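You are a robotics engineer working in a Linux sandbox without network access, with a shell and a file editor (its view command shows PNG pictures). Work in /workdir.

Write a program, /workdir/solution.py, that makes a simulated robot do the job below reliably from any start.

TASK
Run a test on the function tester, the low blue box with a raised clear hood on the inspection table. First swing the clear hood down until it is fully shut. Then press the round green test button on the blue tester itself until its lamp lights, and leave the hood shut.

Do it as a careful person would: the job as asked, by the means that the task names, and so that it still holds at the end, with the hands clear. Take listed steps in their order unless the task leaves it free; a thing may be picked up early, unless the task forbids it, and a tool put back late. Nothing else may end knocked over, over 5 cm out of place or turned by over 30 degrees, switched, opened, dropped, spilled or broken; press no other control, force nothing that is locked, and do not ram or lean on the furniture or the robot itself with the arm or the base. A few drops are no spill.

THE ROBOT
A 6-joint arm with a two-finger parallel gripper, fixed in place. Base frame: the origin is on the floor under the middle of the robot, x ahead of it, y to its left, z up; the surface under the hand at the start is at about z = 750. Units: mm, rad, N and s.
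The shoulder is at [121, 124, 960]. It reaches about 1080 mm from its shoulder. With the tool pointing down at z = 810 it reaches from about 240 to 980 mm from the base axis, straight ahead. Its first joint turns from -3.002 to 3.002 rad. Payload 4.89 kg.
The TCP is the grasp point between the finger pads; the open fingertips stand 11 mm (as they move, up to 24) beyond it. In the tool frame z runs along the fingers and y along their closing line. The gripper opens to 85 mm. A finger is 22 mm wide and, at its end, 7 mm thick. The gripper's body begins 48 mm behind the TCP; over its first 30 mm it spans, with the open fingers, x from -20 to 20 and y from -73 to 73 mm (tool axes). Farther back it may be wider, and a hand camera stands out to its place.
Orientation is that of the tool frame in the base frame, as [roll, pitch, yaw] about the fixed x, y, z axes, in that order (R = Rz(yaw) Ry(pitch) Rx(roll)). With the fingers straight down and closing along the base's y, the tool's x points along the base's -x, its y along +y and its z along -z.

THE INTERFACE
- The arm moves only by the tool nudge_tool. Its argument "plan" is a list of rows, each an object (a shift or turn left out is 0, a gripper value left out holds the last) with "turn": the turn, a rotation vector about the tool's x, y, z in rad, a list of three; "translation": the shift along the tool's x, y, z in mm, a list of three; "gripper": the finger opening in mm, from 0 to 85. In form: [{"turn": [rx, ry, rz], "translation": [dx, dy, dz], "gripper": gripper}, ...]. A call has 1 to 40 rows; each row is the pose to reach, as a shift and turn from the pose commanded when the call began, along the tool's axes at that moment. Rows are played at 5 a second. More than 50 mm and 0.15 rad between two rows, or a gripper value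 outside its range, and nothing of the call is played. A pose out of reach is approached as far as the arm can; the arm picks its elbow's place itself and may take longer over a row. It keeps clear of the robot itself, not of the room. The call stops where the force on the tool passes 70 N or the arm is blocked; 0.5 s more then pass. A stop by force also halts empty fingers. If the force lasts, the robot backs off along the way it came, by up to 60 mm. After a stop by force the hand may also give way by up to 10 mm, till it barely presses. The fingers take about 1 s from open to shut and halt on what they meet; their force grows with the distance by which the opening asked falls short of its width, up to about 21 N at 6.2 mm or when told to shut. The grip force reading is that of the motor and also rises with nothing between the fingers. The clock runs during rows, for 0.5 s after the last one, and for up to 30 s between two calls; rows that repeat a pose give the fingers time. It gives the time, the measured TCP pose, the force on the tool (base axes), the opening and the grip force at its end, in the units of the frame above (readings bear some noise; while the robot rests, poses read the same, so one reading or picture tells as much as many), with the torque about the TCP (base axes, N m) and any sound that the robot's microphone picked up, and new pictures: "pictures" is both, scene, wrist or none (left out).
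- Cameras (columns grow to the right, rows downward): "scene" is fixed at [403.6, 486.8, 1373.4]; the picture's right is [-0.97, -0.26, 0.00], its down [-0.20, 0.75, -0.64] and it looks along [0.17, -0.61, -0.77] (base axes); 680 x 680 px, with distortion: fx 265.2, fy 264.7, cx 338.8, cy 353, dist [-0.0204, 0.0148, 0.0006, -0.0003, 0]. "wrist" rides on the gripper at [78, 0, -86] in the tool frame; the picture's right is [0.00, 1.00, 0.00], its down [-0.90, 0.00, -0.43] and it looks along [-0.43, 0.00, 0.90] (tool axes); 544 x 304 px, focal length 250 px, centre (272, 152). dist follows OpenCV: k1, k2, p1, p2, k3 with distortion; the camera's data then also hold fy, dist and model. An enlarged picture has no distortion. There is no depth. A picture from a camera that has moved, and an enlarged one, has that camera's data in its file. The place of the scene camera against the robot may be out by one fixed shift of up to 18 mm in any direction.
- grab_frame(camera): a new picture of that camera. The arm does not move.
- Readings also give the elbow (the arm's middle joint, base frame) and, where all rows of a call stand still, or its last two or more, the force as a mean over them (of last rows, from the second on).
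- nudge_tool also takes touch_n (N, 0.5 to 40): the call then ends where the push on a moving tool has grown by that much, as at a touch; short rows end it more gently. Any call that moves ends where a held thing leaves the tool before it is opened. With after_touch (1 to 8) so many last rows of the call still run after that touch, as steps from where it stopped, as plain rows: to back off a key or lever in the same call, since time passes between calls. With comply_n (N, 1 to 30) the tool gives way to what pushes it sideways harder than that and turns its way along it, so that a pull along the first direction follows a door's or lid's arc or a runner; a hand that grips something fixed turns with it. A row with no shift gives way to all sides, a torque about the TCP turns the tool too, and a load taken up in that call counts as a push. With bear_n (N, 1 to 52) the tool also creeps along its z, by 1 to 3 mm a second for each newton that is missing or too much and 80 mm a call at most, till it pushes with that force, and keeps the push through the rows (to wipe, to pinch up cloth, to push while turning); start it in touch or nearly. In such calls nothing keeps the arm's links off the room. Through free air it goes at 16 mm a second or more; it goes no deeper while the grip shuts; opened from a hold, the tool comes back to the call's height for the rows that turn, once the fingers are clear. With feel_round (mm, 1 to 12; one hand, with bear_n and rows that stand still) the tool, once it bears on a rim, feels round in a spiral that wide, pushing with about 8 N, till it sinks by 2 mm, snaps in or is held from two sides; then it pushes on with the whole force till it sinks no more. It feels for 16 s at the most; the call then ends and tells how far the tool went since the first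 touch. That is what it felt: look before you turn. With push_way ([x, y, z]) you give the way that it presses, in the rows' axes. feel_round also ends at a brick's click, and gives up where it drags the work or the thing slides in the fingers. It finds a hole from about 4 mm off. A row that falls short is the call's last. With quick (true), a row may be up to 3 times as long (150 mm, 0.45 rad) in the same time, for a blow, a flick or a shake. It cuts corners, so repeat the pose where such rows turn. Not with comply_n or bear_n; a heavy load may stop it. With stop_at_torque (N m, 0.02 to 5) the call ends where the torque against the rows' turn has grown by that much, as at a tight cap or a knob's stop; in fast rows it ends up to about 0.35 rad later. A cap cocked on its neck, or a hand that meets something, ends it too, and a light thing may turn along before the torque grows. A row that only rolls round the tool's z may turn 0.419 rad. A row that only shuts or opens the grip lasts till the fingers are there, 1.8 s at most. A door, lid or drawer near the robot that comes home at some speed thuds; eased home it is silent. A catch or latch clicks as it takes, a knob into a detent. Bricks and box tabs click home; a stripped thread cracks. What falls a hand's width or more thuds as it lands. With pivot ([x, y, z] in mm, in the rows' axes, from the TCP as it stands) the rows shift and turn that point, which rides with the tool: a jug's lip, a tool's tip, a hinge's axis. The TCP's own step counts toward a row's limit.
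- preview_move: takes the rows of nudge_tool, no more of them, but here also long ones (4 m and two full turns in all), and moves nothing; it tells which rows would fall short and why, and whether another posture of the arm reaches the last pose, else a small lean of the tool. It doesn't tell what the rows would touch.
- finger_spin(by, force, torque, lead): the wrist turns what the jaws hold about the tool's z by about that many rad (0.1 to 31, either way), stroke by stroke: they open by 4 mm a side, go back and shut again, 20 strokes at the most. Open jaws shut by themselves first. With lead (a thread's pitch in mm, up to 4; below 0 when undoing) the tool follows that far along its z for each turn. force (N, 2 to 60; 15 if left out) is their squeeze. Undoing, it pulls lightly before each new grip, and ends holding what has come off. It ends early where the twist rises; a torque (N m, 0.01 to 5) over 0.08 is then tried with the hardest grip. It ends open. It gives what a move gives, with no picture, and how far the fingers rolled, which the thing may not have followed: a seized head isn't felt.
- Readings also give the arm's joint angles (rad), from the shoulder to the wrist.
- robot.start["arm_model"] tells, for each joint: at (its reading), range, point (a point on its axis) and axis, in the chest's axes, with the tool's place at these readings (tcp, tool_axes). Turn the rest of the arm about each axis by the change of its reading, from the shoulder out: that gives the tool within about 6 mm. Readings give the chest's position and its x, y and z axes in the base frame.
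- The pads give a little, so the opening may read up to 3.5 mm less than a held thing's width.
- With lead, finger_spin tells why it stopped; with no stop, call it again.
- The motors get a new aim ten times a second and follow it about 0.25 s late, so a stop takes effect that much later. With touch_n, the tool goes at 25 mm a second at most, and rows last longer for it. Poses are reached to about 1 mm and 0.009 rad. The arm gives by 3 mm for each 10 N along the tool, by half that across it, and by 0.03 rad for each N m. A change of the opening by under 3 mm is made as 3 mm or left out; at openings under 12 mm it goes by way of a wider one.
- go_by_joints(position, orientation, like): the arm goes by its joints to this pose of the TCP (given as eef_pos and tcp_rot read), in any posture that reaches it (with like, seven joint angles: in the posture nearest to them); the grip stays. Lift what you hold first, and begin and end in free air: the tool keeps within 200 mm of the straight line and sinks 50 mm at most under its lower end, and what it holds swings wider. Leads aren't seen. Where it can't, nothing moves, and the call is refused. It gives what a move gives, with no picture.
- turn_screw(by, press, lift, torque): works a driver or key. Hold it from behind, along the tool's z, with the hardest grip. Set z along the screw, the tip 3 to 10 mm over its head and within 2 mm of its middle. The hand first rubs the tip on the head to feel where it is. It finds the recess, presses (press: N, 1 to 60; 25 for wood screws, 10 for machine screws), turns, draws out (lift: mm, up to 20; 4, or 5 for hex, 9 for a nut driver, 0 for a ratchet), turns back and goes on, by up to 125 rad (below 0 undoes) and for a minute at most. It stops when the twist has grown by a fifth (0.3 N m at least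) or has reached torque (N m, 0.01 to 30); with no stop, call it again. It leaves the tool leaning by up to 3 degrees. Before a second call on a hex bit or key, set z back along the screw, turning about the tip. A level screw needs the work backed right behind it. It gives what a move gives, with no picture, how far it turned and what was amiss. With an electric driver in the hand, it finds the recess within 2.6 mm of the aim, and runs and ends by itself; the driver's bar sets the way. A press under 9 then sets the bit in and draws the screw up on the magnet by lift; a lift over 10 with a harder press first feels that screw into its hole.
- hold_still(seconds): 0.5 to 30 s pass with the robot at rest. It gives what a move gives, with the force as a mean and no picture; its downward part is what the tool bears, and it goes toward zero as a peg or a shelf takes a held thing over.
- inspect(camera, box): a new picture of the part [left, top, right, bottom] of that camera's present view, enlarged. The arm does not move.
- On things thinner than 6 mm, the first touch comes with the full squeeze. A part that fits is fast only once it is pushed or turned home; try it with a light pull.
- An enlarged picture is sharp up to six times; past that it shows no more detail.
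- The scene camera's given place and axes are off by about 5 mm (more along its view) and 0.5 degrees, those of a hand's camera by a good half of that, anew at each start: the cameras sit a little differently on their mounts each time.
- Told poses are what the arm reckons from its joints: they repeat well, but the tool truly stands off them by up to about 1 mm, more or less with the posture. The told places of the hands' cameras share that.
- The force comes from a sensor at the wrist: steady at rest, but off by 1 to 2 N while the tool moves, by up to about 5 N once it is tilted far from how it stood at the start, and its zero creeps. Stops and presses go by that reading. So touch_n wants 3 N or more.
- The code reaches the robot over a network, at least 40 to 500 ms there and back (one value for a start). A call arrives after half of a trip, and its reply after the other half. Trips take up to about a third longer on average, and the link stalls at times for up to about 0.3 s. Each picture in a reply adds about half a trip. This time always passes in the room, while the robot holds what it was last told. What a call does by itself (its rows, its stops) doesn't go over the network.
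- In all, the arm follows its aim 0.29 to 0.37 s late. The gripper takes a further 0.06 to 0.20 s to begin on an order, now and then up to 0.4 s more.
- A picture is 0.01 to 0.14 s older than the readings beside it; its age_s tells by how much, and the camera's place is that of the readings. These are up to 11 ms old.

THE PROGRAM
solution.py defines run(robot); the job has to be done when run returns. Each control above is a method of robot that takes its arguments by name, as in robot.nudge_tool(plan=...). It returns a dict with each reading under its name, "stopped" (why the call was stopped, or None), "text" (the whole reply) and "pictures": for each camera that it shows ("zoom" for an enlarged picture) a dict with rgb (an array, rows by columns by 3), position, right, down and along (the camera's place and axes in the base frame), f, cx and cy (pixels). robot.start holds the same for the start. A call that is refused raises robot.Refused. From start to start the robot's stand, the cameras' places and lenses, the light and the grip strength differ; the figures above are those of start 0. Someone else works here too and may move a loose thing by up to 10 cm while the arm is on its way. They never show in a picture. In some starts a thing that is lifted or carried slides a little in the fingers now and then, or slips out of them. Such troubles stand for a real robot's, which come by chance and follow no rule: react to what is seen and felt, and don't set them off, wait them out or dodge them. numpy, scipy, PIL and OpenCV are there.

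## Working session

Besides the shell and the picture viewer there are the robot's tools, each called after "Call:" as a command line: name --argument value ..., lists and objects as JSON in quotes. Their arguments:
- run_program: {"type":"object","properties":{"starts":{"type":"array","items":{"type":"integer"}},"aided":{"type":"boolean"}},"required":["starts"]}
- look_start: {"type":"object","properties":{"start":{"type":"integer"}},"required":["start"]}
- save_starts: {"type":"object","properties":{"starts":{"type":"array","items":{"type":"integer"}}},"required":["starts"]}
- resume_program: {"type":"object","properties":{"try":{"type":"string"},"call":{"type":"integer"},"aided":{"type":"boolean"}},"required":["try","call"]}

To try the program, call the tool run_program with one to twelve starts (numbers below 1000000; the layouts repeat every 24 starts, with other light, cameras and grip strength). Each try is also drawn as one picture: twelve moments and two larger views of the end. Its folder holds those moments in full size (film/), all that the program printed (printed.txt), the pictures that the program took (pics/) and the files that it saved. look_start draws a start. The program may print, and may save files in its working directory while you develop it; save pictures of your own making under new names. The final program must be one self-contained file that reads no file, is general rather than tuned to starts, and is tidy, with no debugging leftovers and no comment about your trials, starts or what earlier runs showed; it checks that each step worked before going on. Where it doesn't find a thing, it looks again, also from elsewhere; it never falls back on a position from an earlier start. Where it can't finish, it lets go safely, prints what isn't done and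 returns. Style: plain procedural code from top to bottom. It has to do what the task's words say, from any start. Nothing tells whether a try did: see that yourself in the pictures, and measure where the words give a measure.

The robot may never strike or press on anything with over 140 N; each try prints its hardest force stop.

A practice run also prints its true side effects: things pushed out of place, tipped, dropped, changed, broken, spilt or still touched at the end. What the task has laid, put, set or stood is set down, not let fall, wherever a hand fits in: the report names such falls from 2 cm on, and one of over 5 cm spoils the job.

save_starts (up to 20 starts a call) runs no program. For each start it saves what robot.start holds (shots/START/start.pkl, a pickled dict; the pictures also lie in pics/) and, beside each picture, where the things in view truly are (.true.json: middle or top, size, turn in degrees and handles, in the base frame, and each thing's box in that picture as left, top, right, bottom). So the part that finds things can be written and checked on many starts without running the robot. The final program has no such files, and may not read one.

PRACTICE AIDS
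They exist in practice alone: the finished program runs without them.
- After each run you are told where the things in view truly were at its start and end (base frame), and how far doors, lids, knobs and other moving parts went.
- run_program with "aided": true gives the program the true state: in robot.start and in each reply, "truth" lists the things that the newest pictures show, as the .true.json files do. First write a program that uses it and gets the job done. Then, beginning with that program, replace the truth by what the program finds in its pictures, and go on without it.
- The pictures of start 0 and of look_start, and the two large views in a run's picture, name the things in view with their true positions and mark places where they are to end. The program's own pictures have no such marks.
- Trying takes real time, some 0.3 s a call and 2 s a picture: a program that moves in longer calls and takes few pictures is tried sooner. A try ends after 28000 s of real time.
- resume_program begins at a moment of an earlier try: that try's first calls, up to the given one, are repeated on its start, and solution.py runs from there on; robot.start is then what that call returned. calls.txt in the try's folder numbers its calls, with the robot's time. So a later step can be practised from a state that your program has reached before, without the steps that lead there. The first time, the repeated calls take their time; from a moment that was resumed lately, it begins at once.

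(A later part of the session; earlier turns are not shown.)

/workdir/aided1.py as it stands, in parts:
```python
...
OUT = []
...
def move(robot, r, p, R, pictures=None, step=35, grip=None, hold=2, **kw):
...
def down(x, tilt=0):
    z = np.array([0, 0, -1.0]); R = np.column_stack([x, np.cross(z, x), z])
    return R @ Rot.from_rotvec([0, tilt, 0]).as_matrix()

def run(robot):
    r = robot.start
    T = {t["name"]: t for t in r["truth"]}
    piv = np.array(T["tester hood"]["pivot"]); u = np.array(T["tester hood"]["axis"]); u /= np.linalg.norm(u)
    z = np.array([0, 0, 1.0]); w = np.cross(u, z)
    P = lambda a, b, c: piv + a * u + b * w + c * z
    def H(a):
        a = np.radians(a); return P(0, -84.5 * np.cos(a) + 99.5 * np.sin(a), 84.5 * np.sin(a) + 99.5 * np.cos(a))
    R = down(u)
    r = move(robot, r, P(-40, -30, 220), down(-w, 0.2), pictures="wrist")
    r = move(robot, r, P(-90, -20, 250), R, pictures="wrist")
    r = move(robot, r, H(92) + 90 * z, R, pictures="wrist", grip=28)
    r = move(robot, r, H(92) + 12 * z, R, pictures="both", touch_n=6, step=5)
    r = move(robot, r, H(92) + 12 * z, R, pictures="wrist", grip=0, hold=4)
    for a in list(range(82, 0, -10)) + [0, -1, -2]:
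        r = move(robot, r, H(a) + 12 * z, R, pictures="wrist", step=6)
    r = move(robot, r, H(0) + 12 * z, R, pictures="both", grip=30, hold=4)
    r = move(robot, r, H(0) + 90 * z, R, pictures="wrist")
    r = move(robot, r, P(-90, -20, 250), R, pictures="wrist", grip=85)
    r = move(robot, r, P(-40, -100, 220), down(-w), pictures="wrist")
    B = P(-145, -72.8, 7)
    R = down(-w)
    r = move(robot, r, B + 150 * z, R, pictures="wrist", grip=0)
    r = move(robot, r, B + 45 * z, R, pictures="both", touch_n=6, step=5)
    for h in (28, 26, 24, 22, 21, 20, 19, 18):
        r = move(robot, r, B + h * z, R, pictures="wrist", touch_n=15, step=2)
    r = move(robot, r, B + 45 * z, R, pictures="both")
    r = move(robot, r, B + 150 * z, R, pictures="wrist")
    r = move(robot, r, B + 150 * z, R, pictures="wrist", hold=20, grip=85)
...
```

View /workdir/my/v.png

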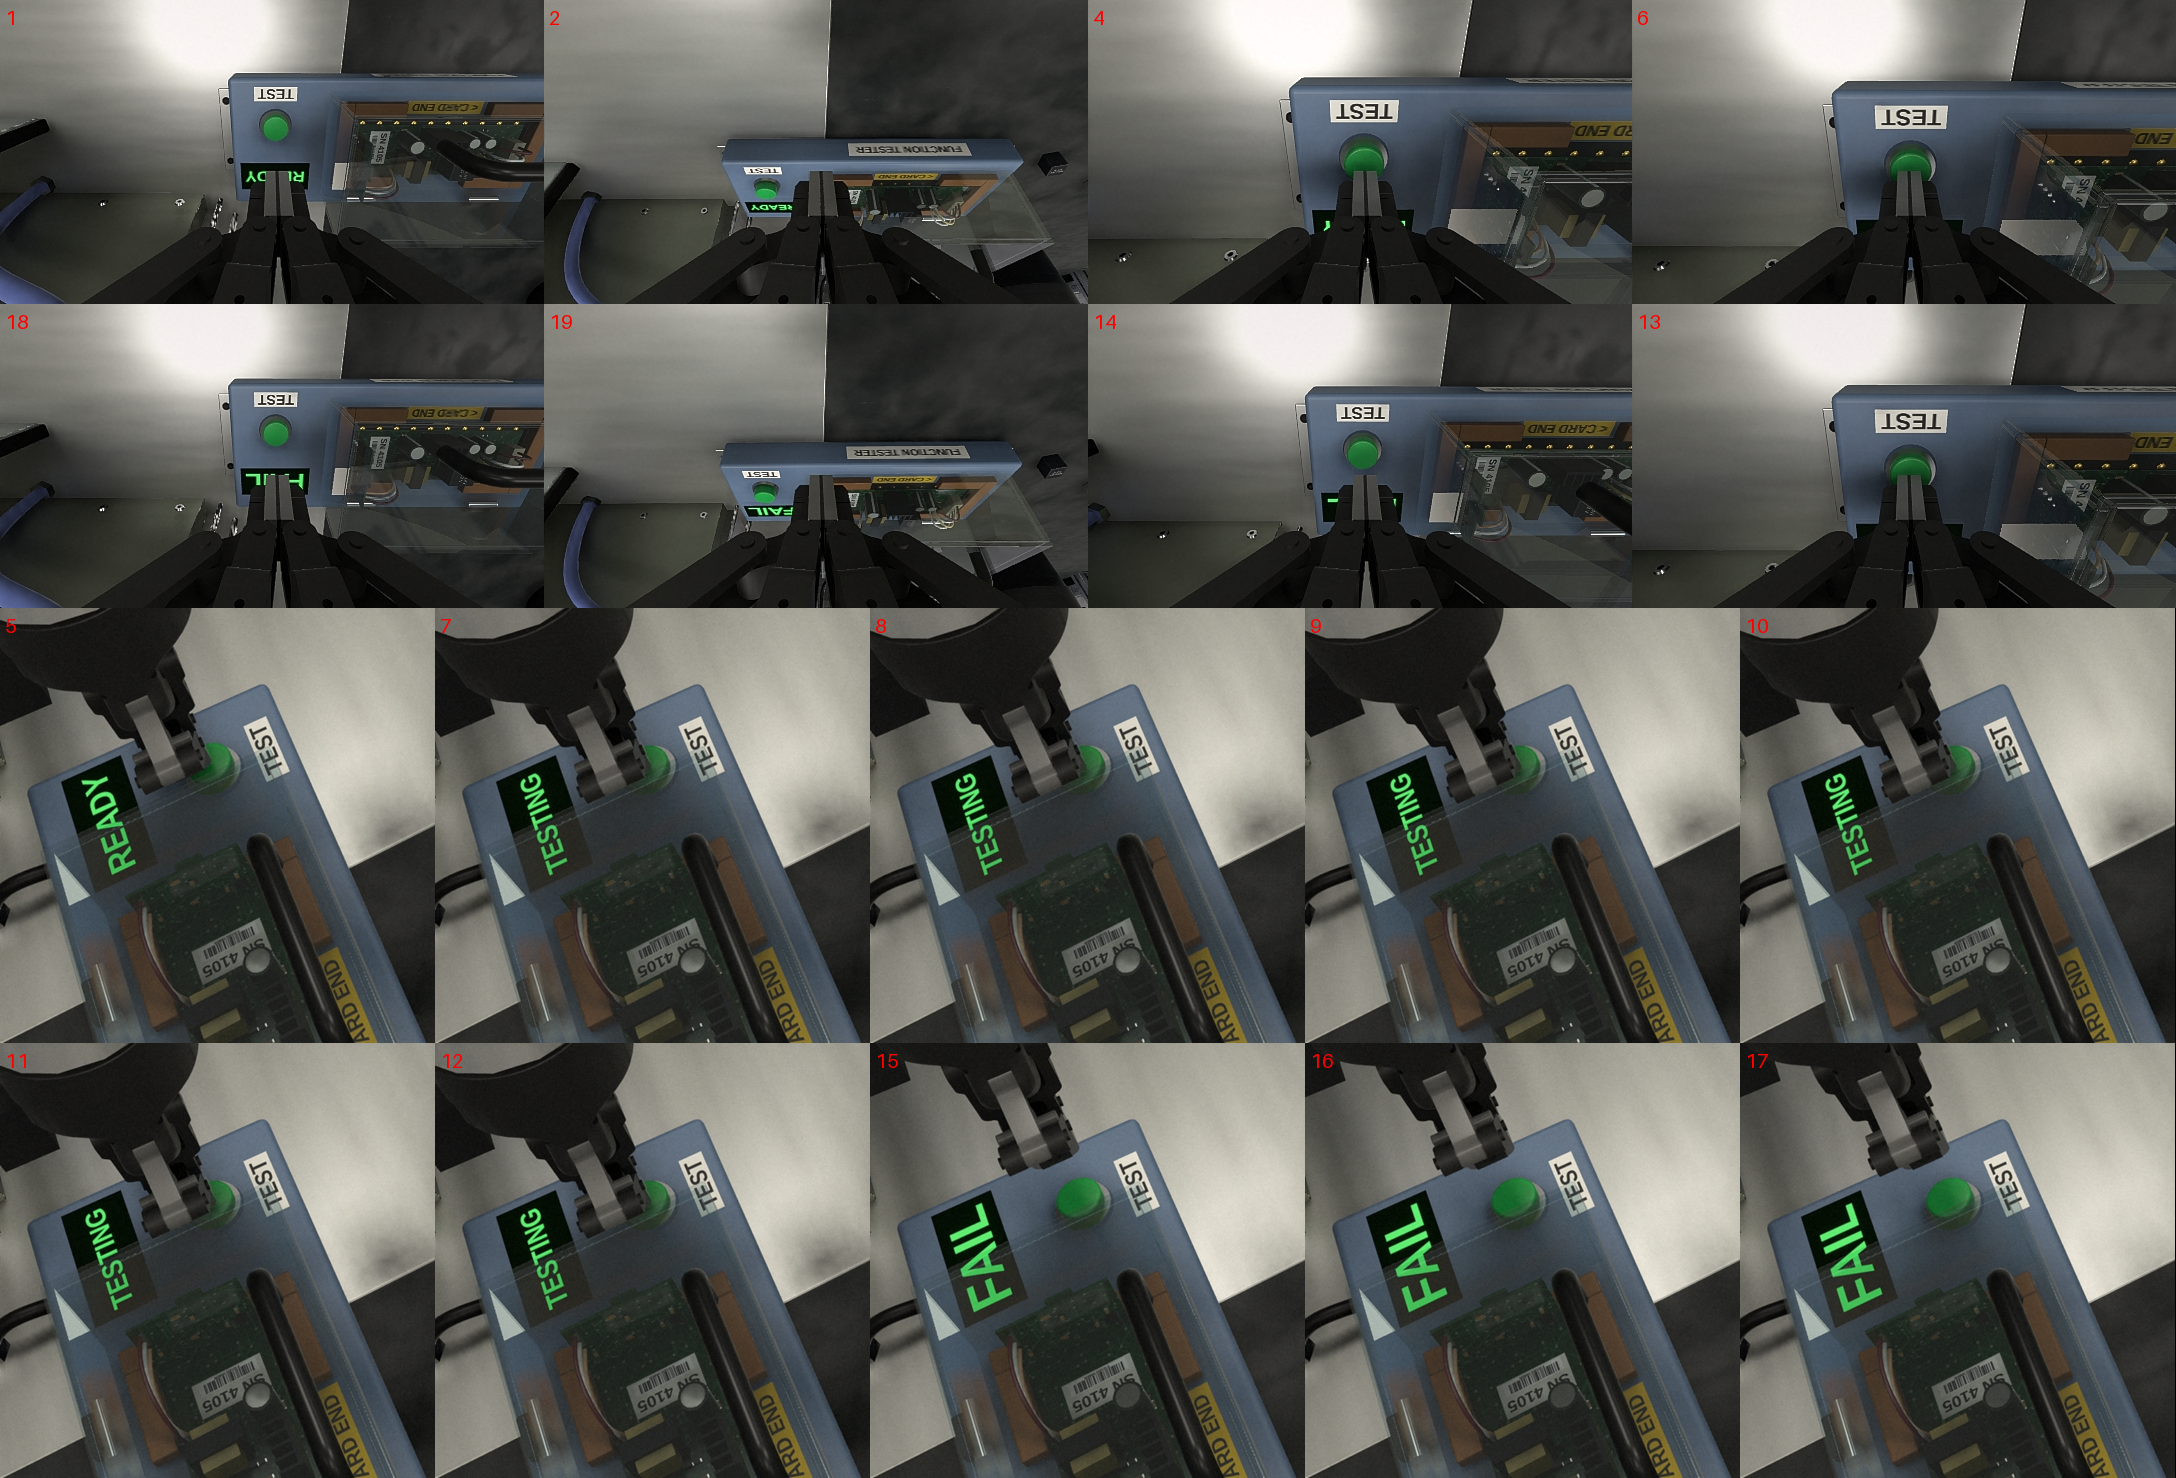

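```bash
cd /workdir && python3 -c "
from PIL import Image
im=Image.new('RGB',(1800,600))
for i,n in enumerate(['07_63s','08_69s','09_72s']):
    a=Image.open(f'runs/003_start0/film/{n}.png');print(a.size);k=a.size[1]/680
    im.paste(a.crop([int(x*k) for x in (195,365,305,475)]).resize((600,600),Image.BICUBIC),(600*i,0))
im.save('my/v.png')
"
```

```text
(640, 400)
(640, 400)
(640, 400)
```

View /workdir/my/v.png

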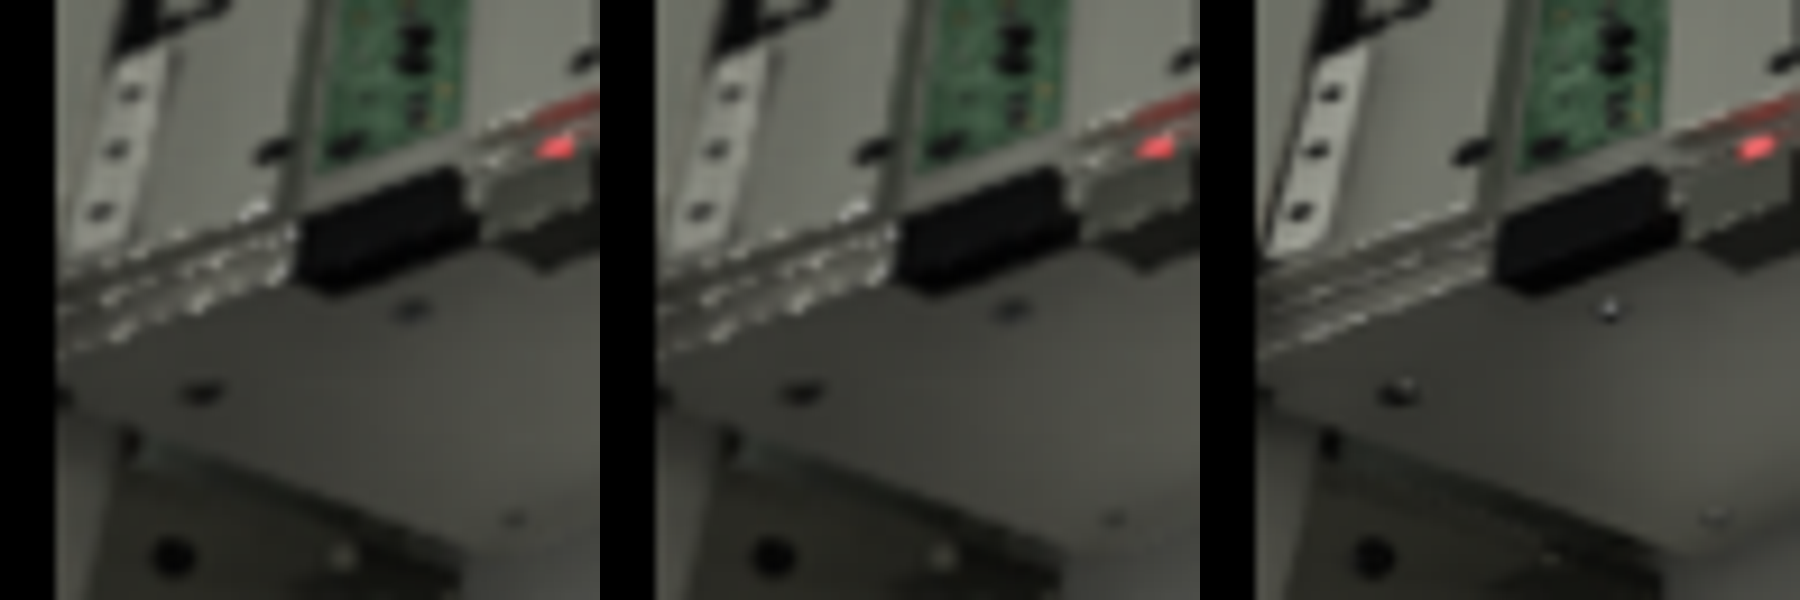

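```bash
cd /workdir && python3 - <<'EOF'
s=open('aided1.py').read()
s=s[:s.index('def run(robot)')]+'''
def run(robot):
    r = robot.start
    piv = np.array([631.,398,791]); u = np.array([-1,1,0.]); u /= np.linalg.norm(u)
    z = np.array([0, 0, 1.0]); w = np.cross(u, z)
    P = lambda a, b, c: piv + a * u + b * w + c * z
    B = P(-145, -72.8, 7)
    R = down(-w)
    def zoom():
        q = robot.inspect(camera="scene", box=[205, 375, 295, 465]); OUT.append(dict(q)); print(len(OUT), q["text"])
    r = move(robot, r, B + 30 * z + 9*w, R, pictures="both")
    r = move(robot, r, B + 19 * z + 9*w, R, pictures="both", touch_n=8, step=2, hold=0)
    for t in (1,1,1,3,10):
        r = robot.hold_still(seconds=t); print(r["time_s"], r["force"], r.get("heard"), r.keys())
        zoom()
    q = robot.grab_frame(camera="scene"); OUT.append(dict(q)); print(q.keys())
    r = move(robot, r, B + 70 * z, R, pictures="wrist", hold=0, step=49)
    r = robot.hold_still(seconds=30)
    zoom()
    pickle.dump(OUT, open("views.pkl", "wb"))
'''
open('solution.py','w').write(s)
EOF
```

```text
(no output)
```

Call:
resume_program --try "003_start0" --call 22 --aided true

```text
start 0: the program ran to its end; ended at 108 s after 16 calls; force stops 0; side effects: none; picture: runs/005_start0/film.png
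truly, at the start (base frame, mm): tester hood middle [665.0, 432.0, 844.0], turned to 92.0 degrees (shut 0.0, open 92.0); test button middle [682.0, 244.0, 794.0], slid to -0.0 (shut 0.0, open 3.0); back belt switch middle [946.0, -100.0, 1140.0], turned to 0.0 degrees (shut -50.0, open 50.0); belt speed dial middle [946.0, -100.0, 1000.0], turned to 0.0 degrees (shut -90.0, open 90.0); main switch middle [954.0, -106.0, 1265.0], turned to 90.0 degrees (shut 0.0, open 90.0)
truly, at the end (base frame, mm): tester hood middle [593.0, 360.0, 837.0], turned to -0.0 degrees (shut 0.0, open 92.0); test button middle [682.0, 244.0, 794.0], slid to -0.0 (shut 0.0, open 3.0); power board middle [599.0, 361.0, 813.0], turned 45.0 degrees; plug-in relay middle [593.0, 381.0, 803.0], turned 45.0 degrees; plug-in relay middle [452.0, 474.0, 759.0], turned -25.0 degrees; sensor board strip middle [1022.0, 292.0, 951.0], turned -45.0 degrees; sliding clamp rail middle [1095.0, 145.0, 953.0], slid to -0.0 (shut 0.0, open 14.0)
truly, parts that move: tester hood turns from 0 (shut) to 92 (open) degrees: 92 at the start, -0 to 92 on the way, -0 at the end; test button slides from 0 (shut) to 3 (open) mm: -0 at the start, -0 to 3 on the way, -0 at the end; back belt switch turns from -50 (shut) to 50 (open) degrees: 0 at the start, 0 to 0 on the way, 0 at the end; belt speed dial turns from -90 (shut) to 90 (open) degrees: 0 at the start, 0 to 0 on the way, 0 at the end; main switch turns from 0 (shut) to 90 (open) degrees: 90 at the start, 90 to 90 on the way, 90 at the end; sliding clamp rail slides from 0 (shut) to 14 (open) mm: -0 at the start, -0 to -0 on the way, -0 at the end
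1 want [688.4 250.4 828. ] time_s: 53.3 | eef_pos: [688.7, 251.2, 828.0] | tcp_rot: [-3.138, 0.0, -2.356] | force: [-0.6, 0.1, -0.4] | mean force: [0.11, 0.11, -0.85] | wrist_torque: [-0.01, -0.09, 0.02] | grip_width: 0.0 | grip_force: 17.5 None [('tester hood', -0.0), ('test button', -0.0)]
2 want [688.4 250.4 817. ] time_s: 55.4 | eef_pos: [689.4, 250.3, 819.3] | tcp_rot: [3.138, 0.003, -2.356] | force: [-0.9, 0.4, 4.3] | wrist_torque: [-0.08, 0.02, 0.01] | grip_width: 0.0 | grip_force: 11.4 | heard: click None [('tester hood', -0.0), ('test button', 3.0)]
57.2 [-0.6, 0.3, 4.1] None dict_keys(['stopped', 'text', 'time_s', 'eef_pos', 'tcp_rot', 'force', 'mean force', 'wrist_torque', 'grip_width', 'grip_force', 'joint angles', 'elbow', 'chest position', 'chest axes', 'truth', 'pictures'])
3 7.50 times; it has an f, cx and cy of its own
59.0 [-0.6, 0.1, 4.4] None dict_keys(['stopped', 'text', 'time_s', 'eef_pos', 'tcp_rot', 'force', 'mean force', 'wrist_torque', 'grip_width', 'grip_force', 'joint angles', 'elbow', 'chest position', 'chest axes', 'truth', 'pictures'])
4 7.50 times; it has an f, cx and cy of its own
60.8 [-0.8, 0.3, 4.2] None dict_keys(['stopped', 'text', 'time_s', 'eef_pos', 'tcp_rot', 'force', 'mean force', 'wrist_torque', 'grip_width', 'grip_force', 'joint angles', 'elbow', 'chest position', 'chest axes', 'truth', 'pictures'])
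5 7.50 times; it has an f, cx and cy of its own
64.7 [-0.6, 0.1, 4.3] None dict_keys(['stopped', 'text', 'time_s', 'eef_pos', 'tcp_rot', 'force', 'mean force', 'wrist_torque', 'grip_width', 'grip_force', 'joint angles', 'elbow', 'chest position', 'chest axes', 'truth', 'pictures'])
6 7.50 times; it has an f, cx and cy of its own
75.5 [-0.9, -0.1, 4.3] None dict_keys(['stopped', 'text', 'time_s', 'eef_pos', 'tcp_rot', 'force', 'mean force', 'wrist_torque', 'grip_width', 'grip_force', 'joint angles', 'elbow', 'chest position', 'chest axes', 'truth', 'pictures'])
7 7.50 times; it has an f, cx and cy of its own
dict_keys(['stopped', 'text', 'taken', 'truth', 'pictures'])
9 want [682.1 244.  868. ] time_s: 77.1 | eef_pos: [681.4, 243.8, 866.1] | tcp_rot: [-3.138, 0.0, -2.356] | force: [0.3, -0.4, -0.4] | wrist_torque: [0.07, 0.05, -0.02] | grip_width: 0.0 | grip_force: 17.0 None [('tester hood', -0.0), ('test button', -0.0)]
10 7.50 times; it has an f, cx and cy of its own
```

```bash
cd /workdir && python3 -c "
import pickle
from PIL import Image,ImageDraw
v=pickle.load(open('runs/005_start0/views.pkl','rb'))
im=Image.new('RGB',(2040,680+340))
for i,k in enumerate([1,2,8]):
    im.paste(Image.fromarray(v[k-1]['pictures']['scene']['rgb']),(680*i,0))
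for i,k in enumerate([3,4,5,6,7,10]):
    p=v[k-1]['pictures']['zoom']
    a=Image.fromarray(p['rgb']).resize((340,340));ImageDraw.Draw(a).text((5,5),str(k),fill='red',font_size=20)
    im.paste(a,(340*i,680))
im.save('my/v.png')
"
```

```text
(no output)
```

View /workdir/my/v.png

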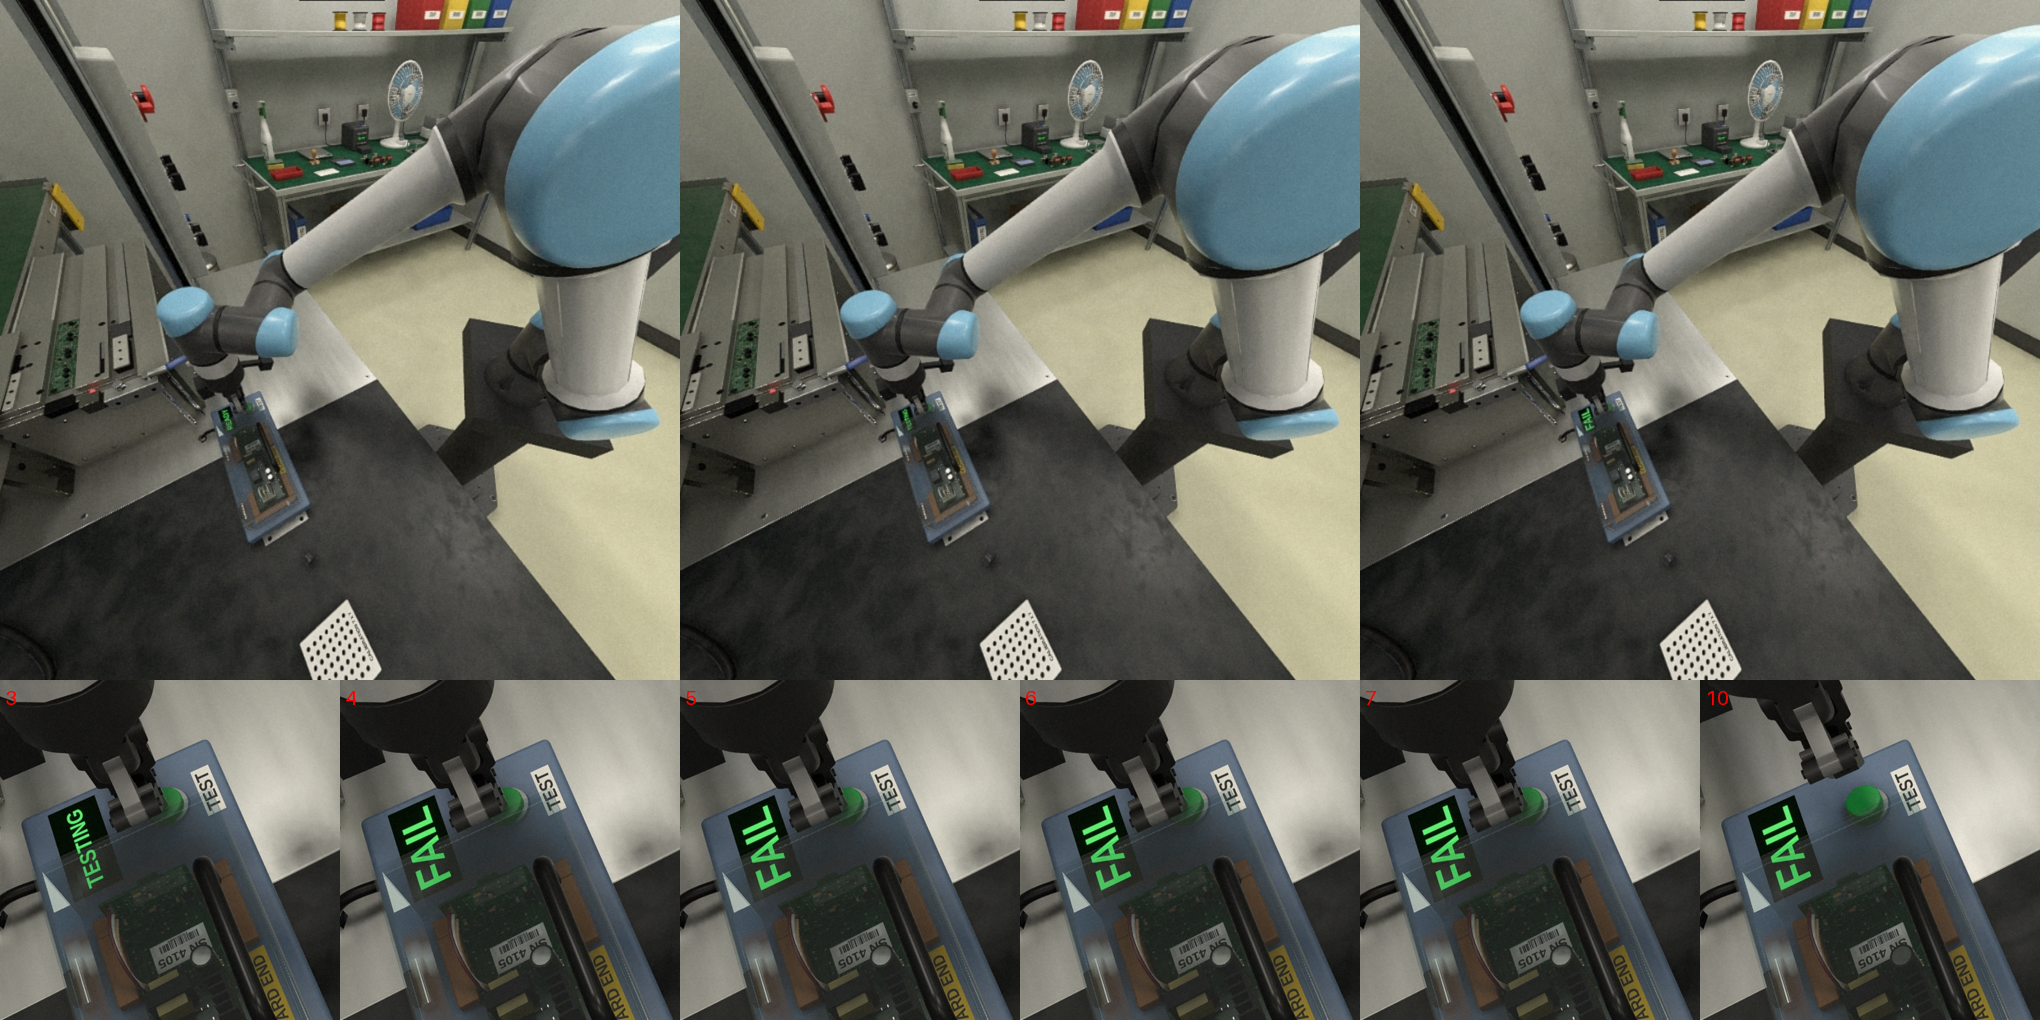

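```bash
cd /workdir && python3 - <<'EOF'
s=open('aided1.py').read()
s=s[:s.index('def run(robot)')]+'''
def run(robot):
    r = robot.start
    T = {t["name"]: t for t in r["truth"]}
    piv = np.array(T["tester hood"]["pivot"]); u = np.array(T["tester hood"]["axis"]); u /= np.linalg.norm(u)
    z = np.array([0, 0, 1.0]); w = np.cross(u, z)
    P = lambda a, b, c: piv + a * u + b * w + c * z
    def H(a):
        a = np.radians(a); return P(0, -84.5 * np.cos(a) + 99.5 * np.sin(a), 84.5 * np.sin(a) + 99.5 * np.cos(a))
    R = down(u)
    r = move(robot, r, P(-40, -100, 220), down(-w), pictures="wrist")
    r = move(robot, r, P(-40, -40, 170), down(-w, 0.25), pictures="wrist")
    r = move(robot, r, P(20, -10, 190), R, pictures="wrist")
    r = move(robot, r, H(92) + 80 * z, R, pictures="wrist", grip=28)
    r = move(robot, r, H(92) + 10 * z, R, touch_n=6, step=5)
    r = move(robot, r, H(92) + 10 * z, R, grip=0, hold=4)
    for a0, angs, n in ((92, np.linspace(92, 6, 40)[1:], 20), (6, np.linspace(6, -4, 21)[1:], 8)):
        r = robot.nudge_tool(plan=[{"translation": list(R.T @ (H(a) - H(a0)))} for a in angs], touch_n=n)
        OUT.append(dict(r)); print(r["text"], r["stopped"], r["truth"][0])
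    r = robot.nudge_tool(plan=[{"gripper": 30}]); OUT.append(dict(r)); print(r["text"])
    r = move(robot, r, H(0) + 80 * z, R, pictures="wrist")
    r = move(robot, r, P(20, -10, 190), R, pictures="wrist", grip=85)
    B = P(-145, -72.8, 7)
    R = down(-w)
    r = move(robot, r, P(-40, -100, 220), R, pictures="wrist")
    r = move(robot, r, B + 170 * z, R, pictures="wrist", grip=0)
    r = move(robot, r, B + 45 * z, R, step=20)
    r = move(robot, r, B + 12 * z, R, touch_n=7, step=1.5)
    r = robot.hold_still(seconds=3.5); print(r["text"])
    r = move(robot, r, B + 170 * z, R, pictures="wrist")
    pickle.dump((piv, OUT), open("views.pkl", "wb"))
'''
open('solution.py','w').write(s); open('aided2.py','w').write(s)
EOF
```

```text
(no output)
```

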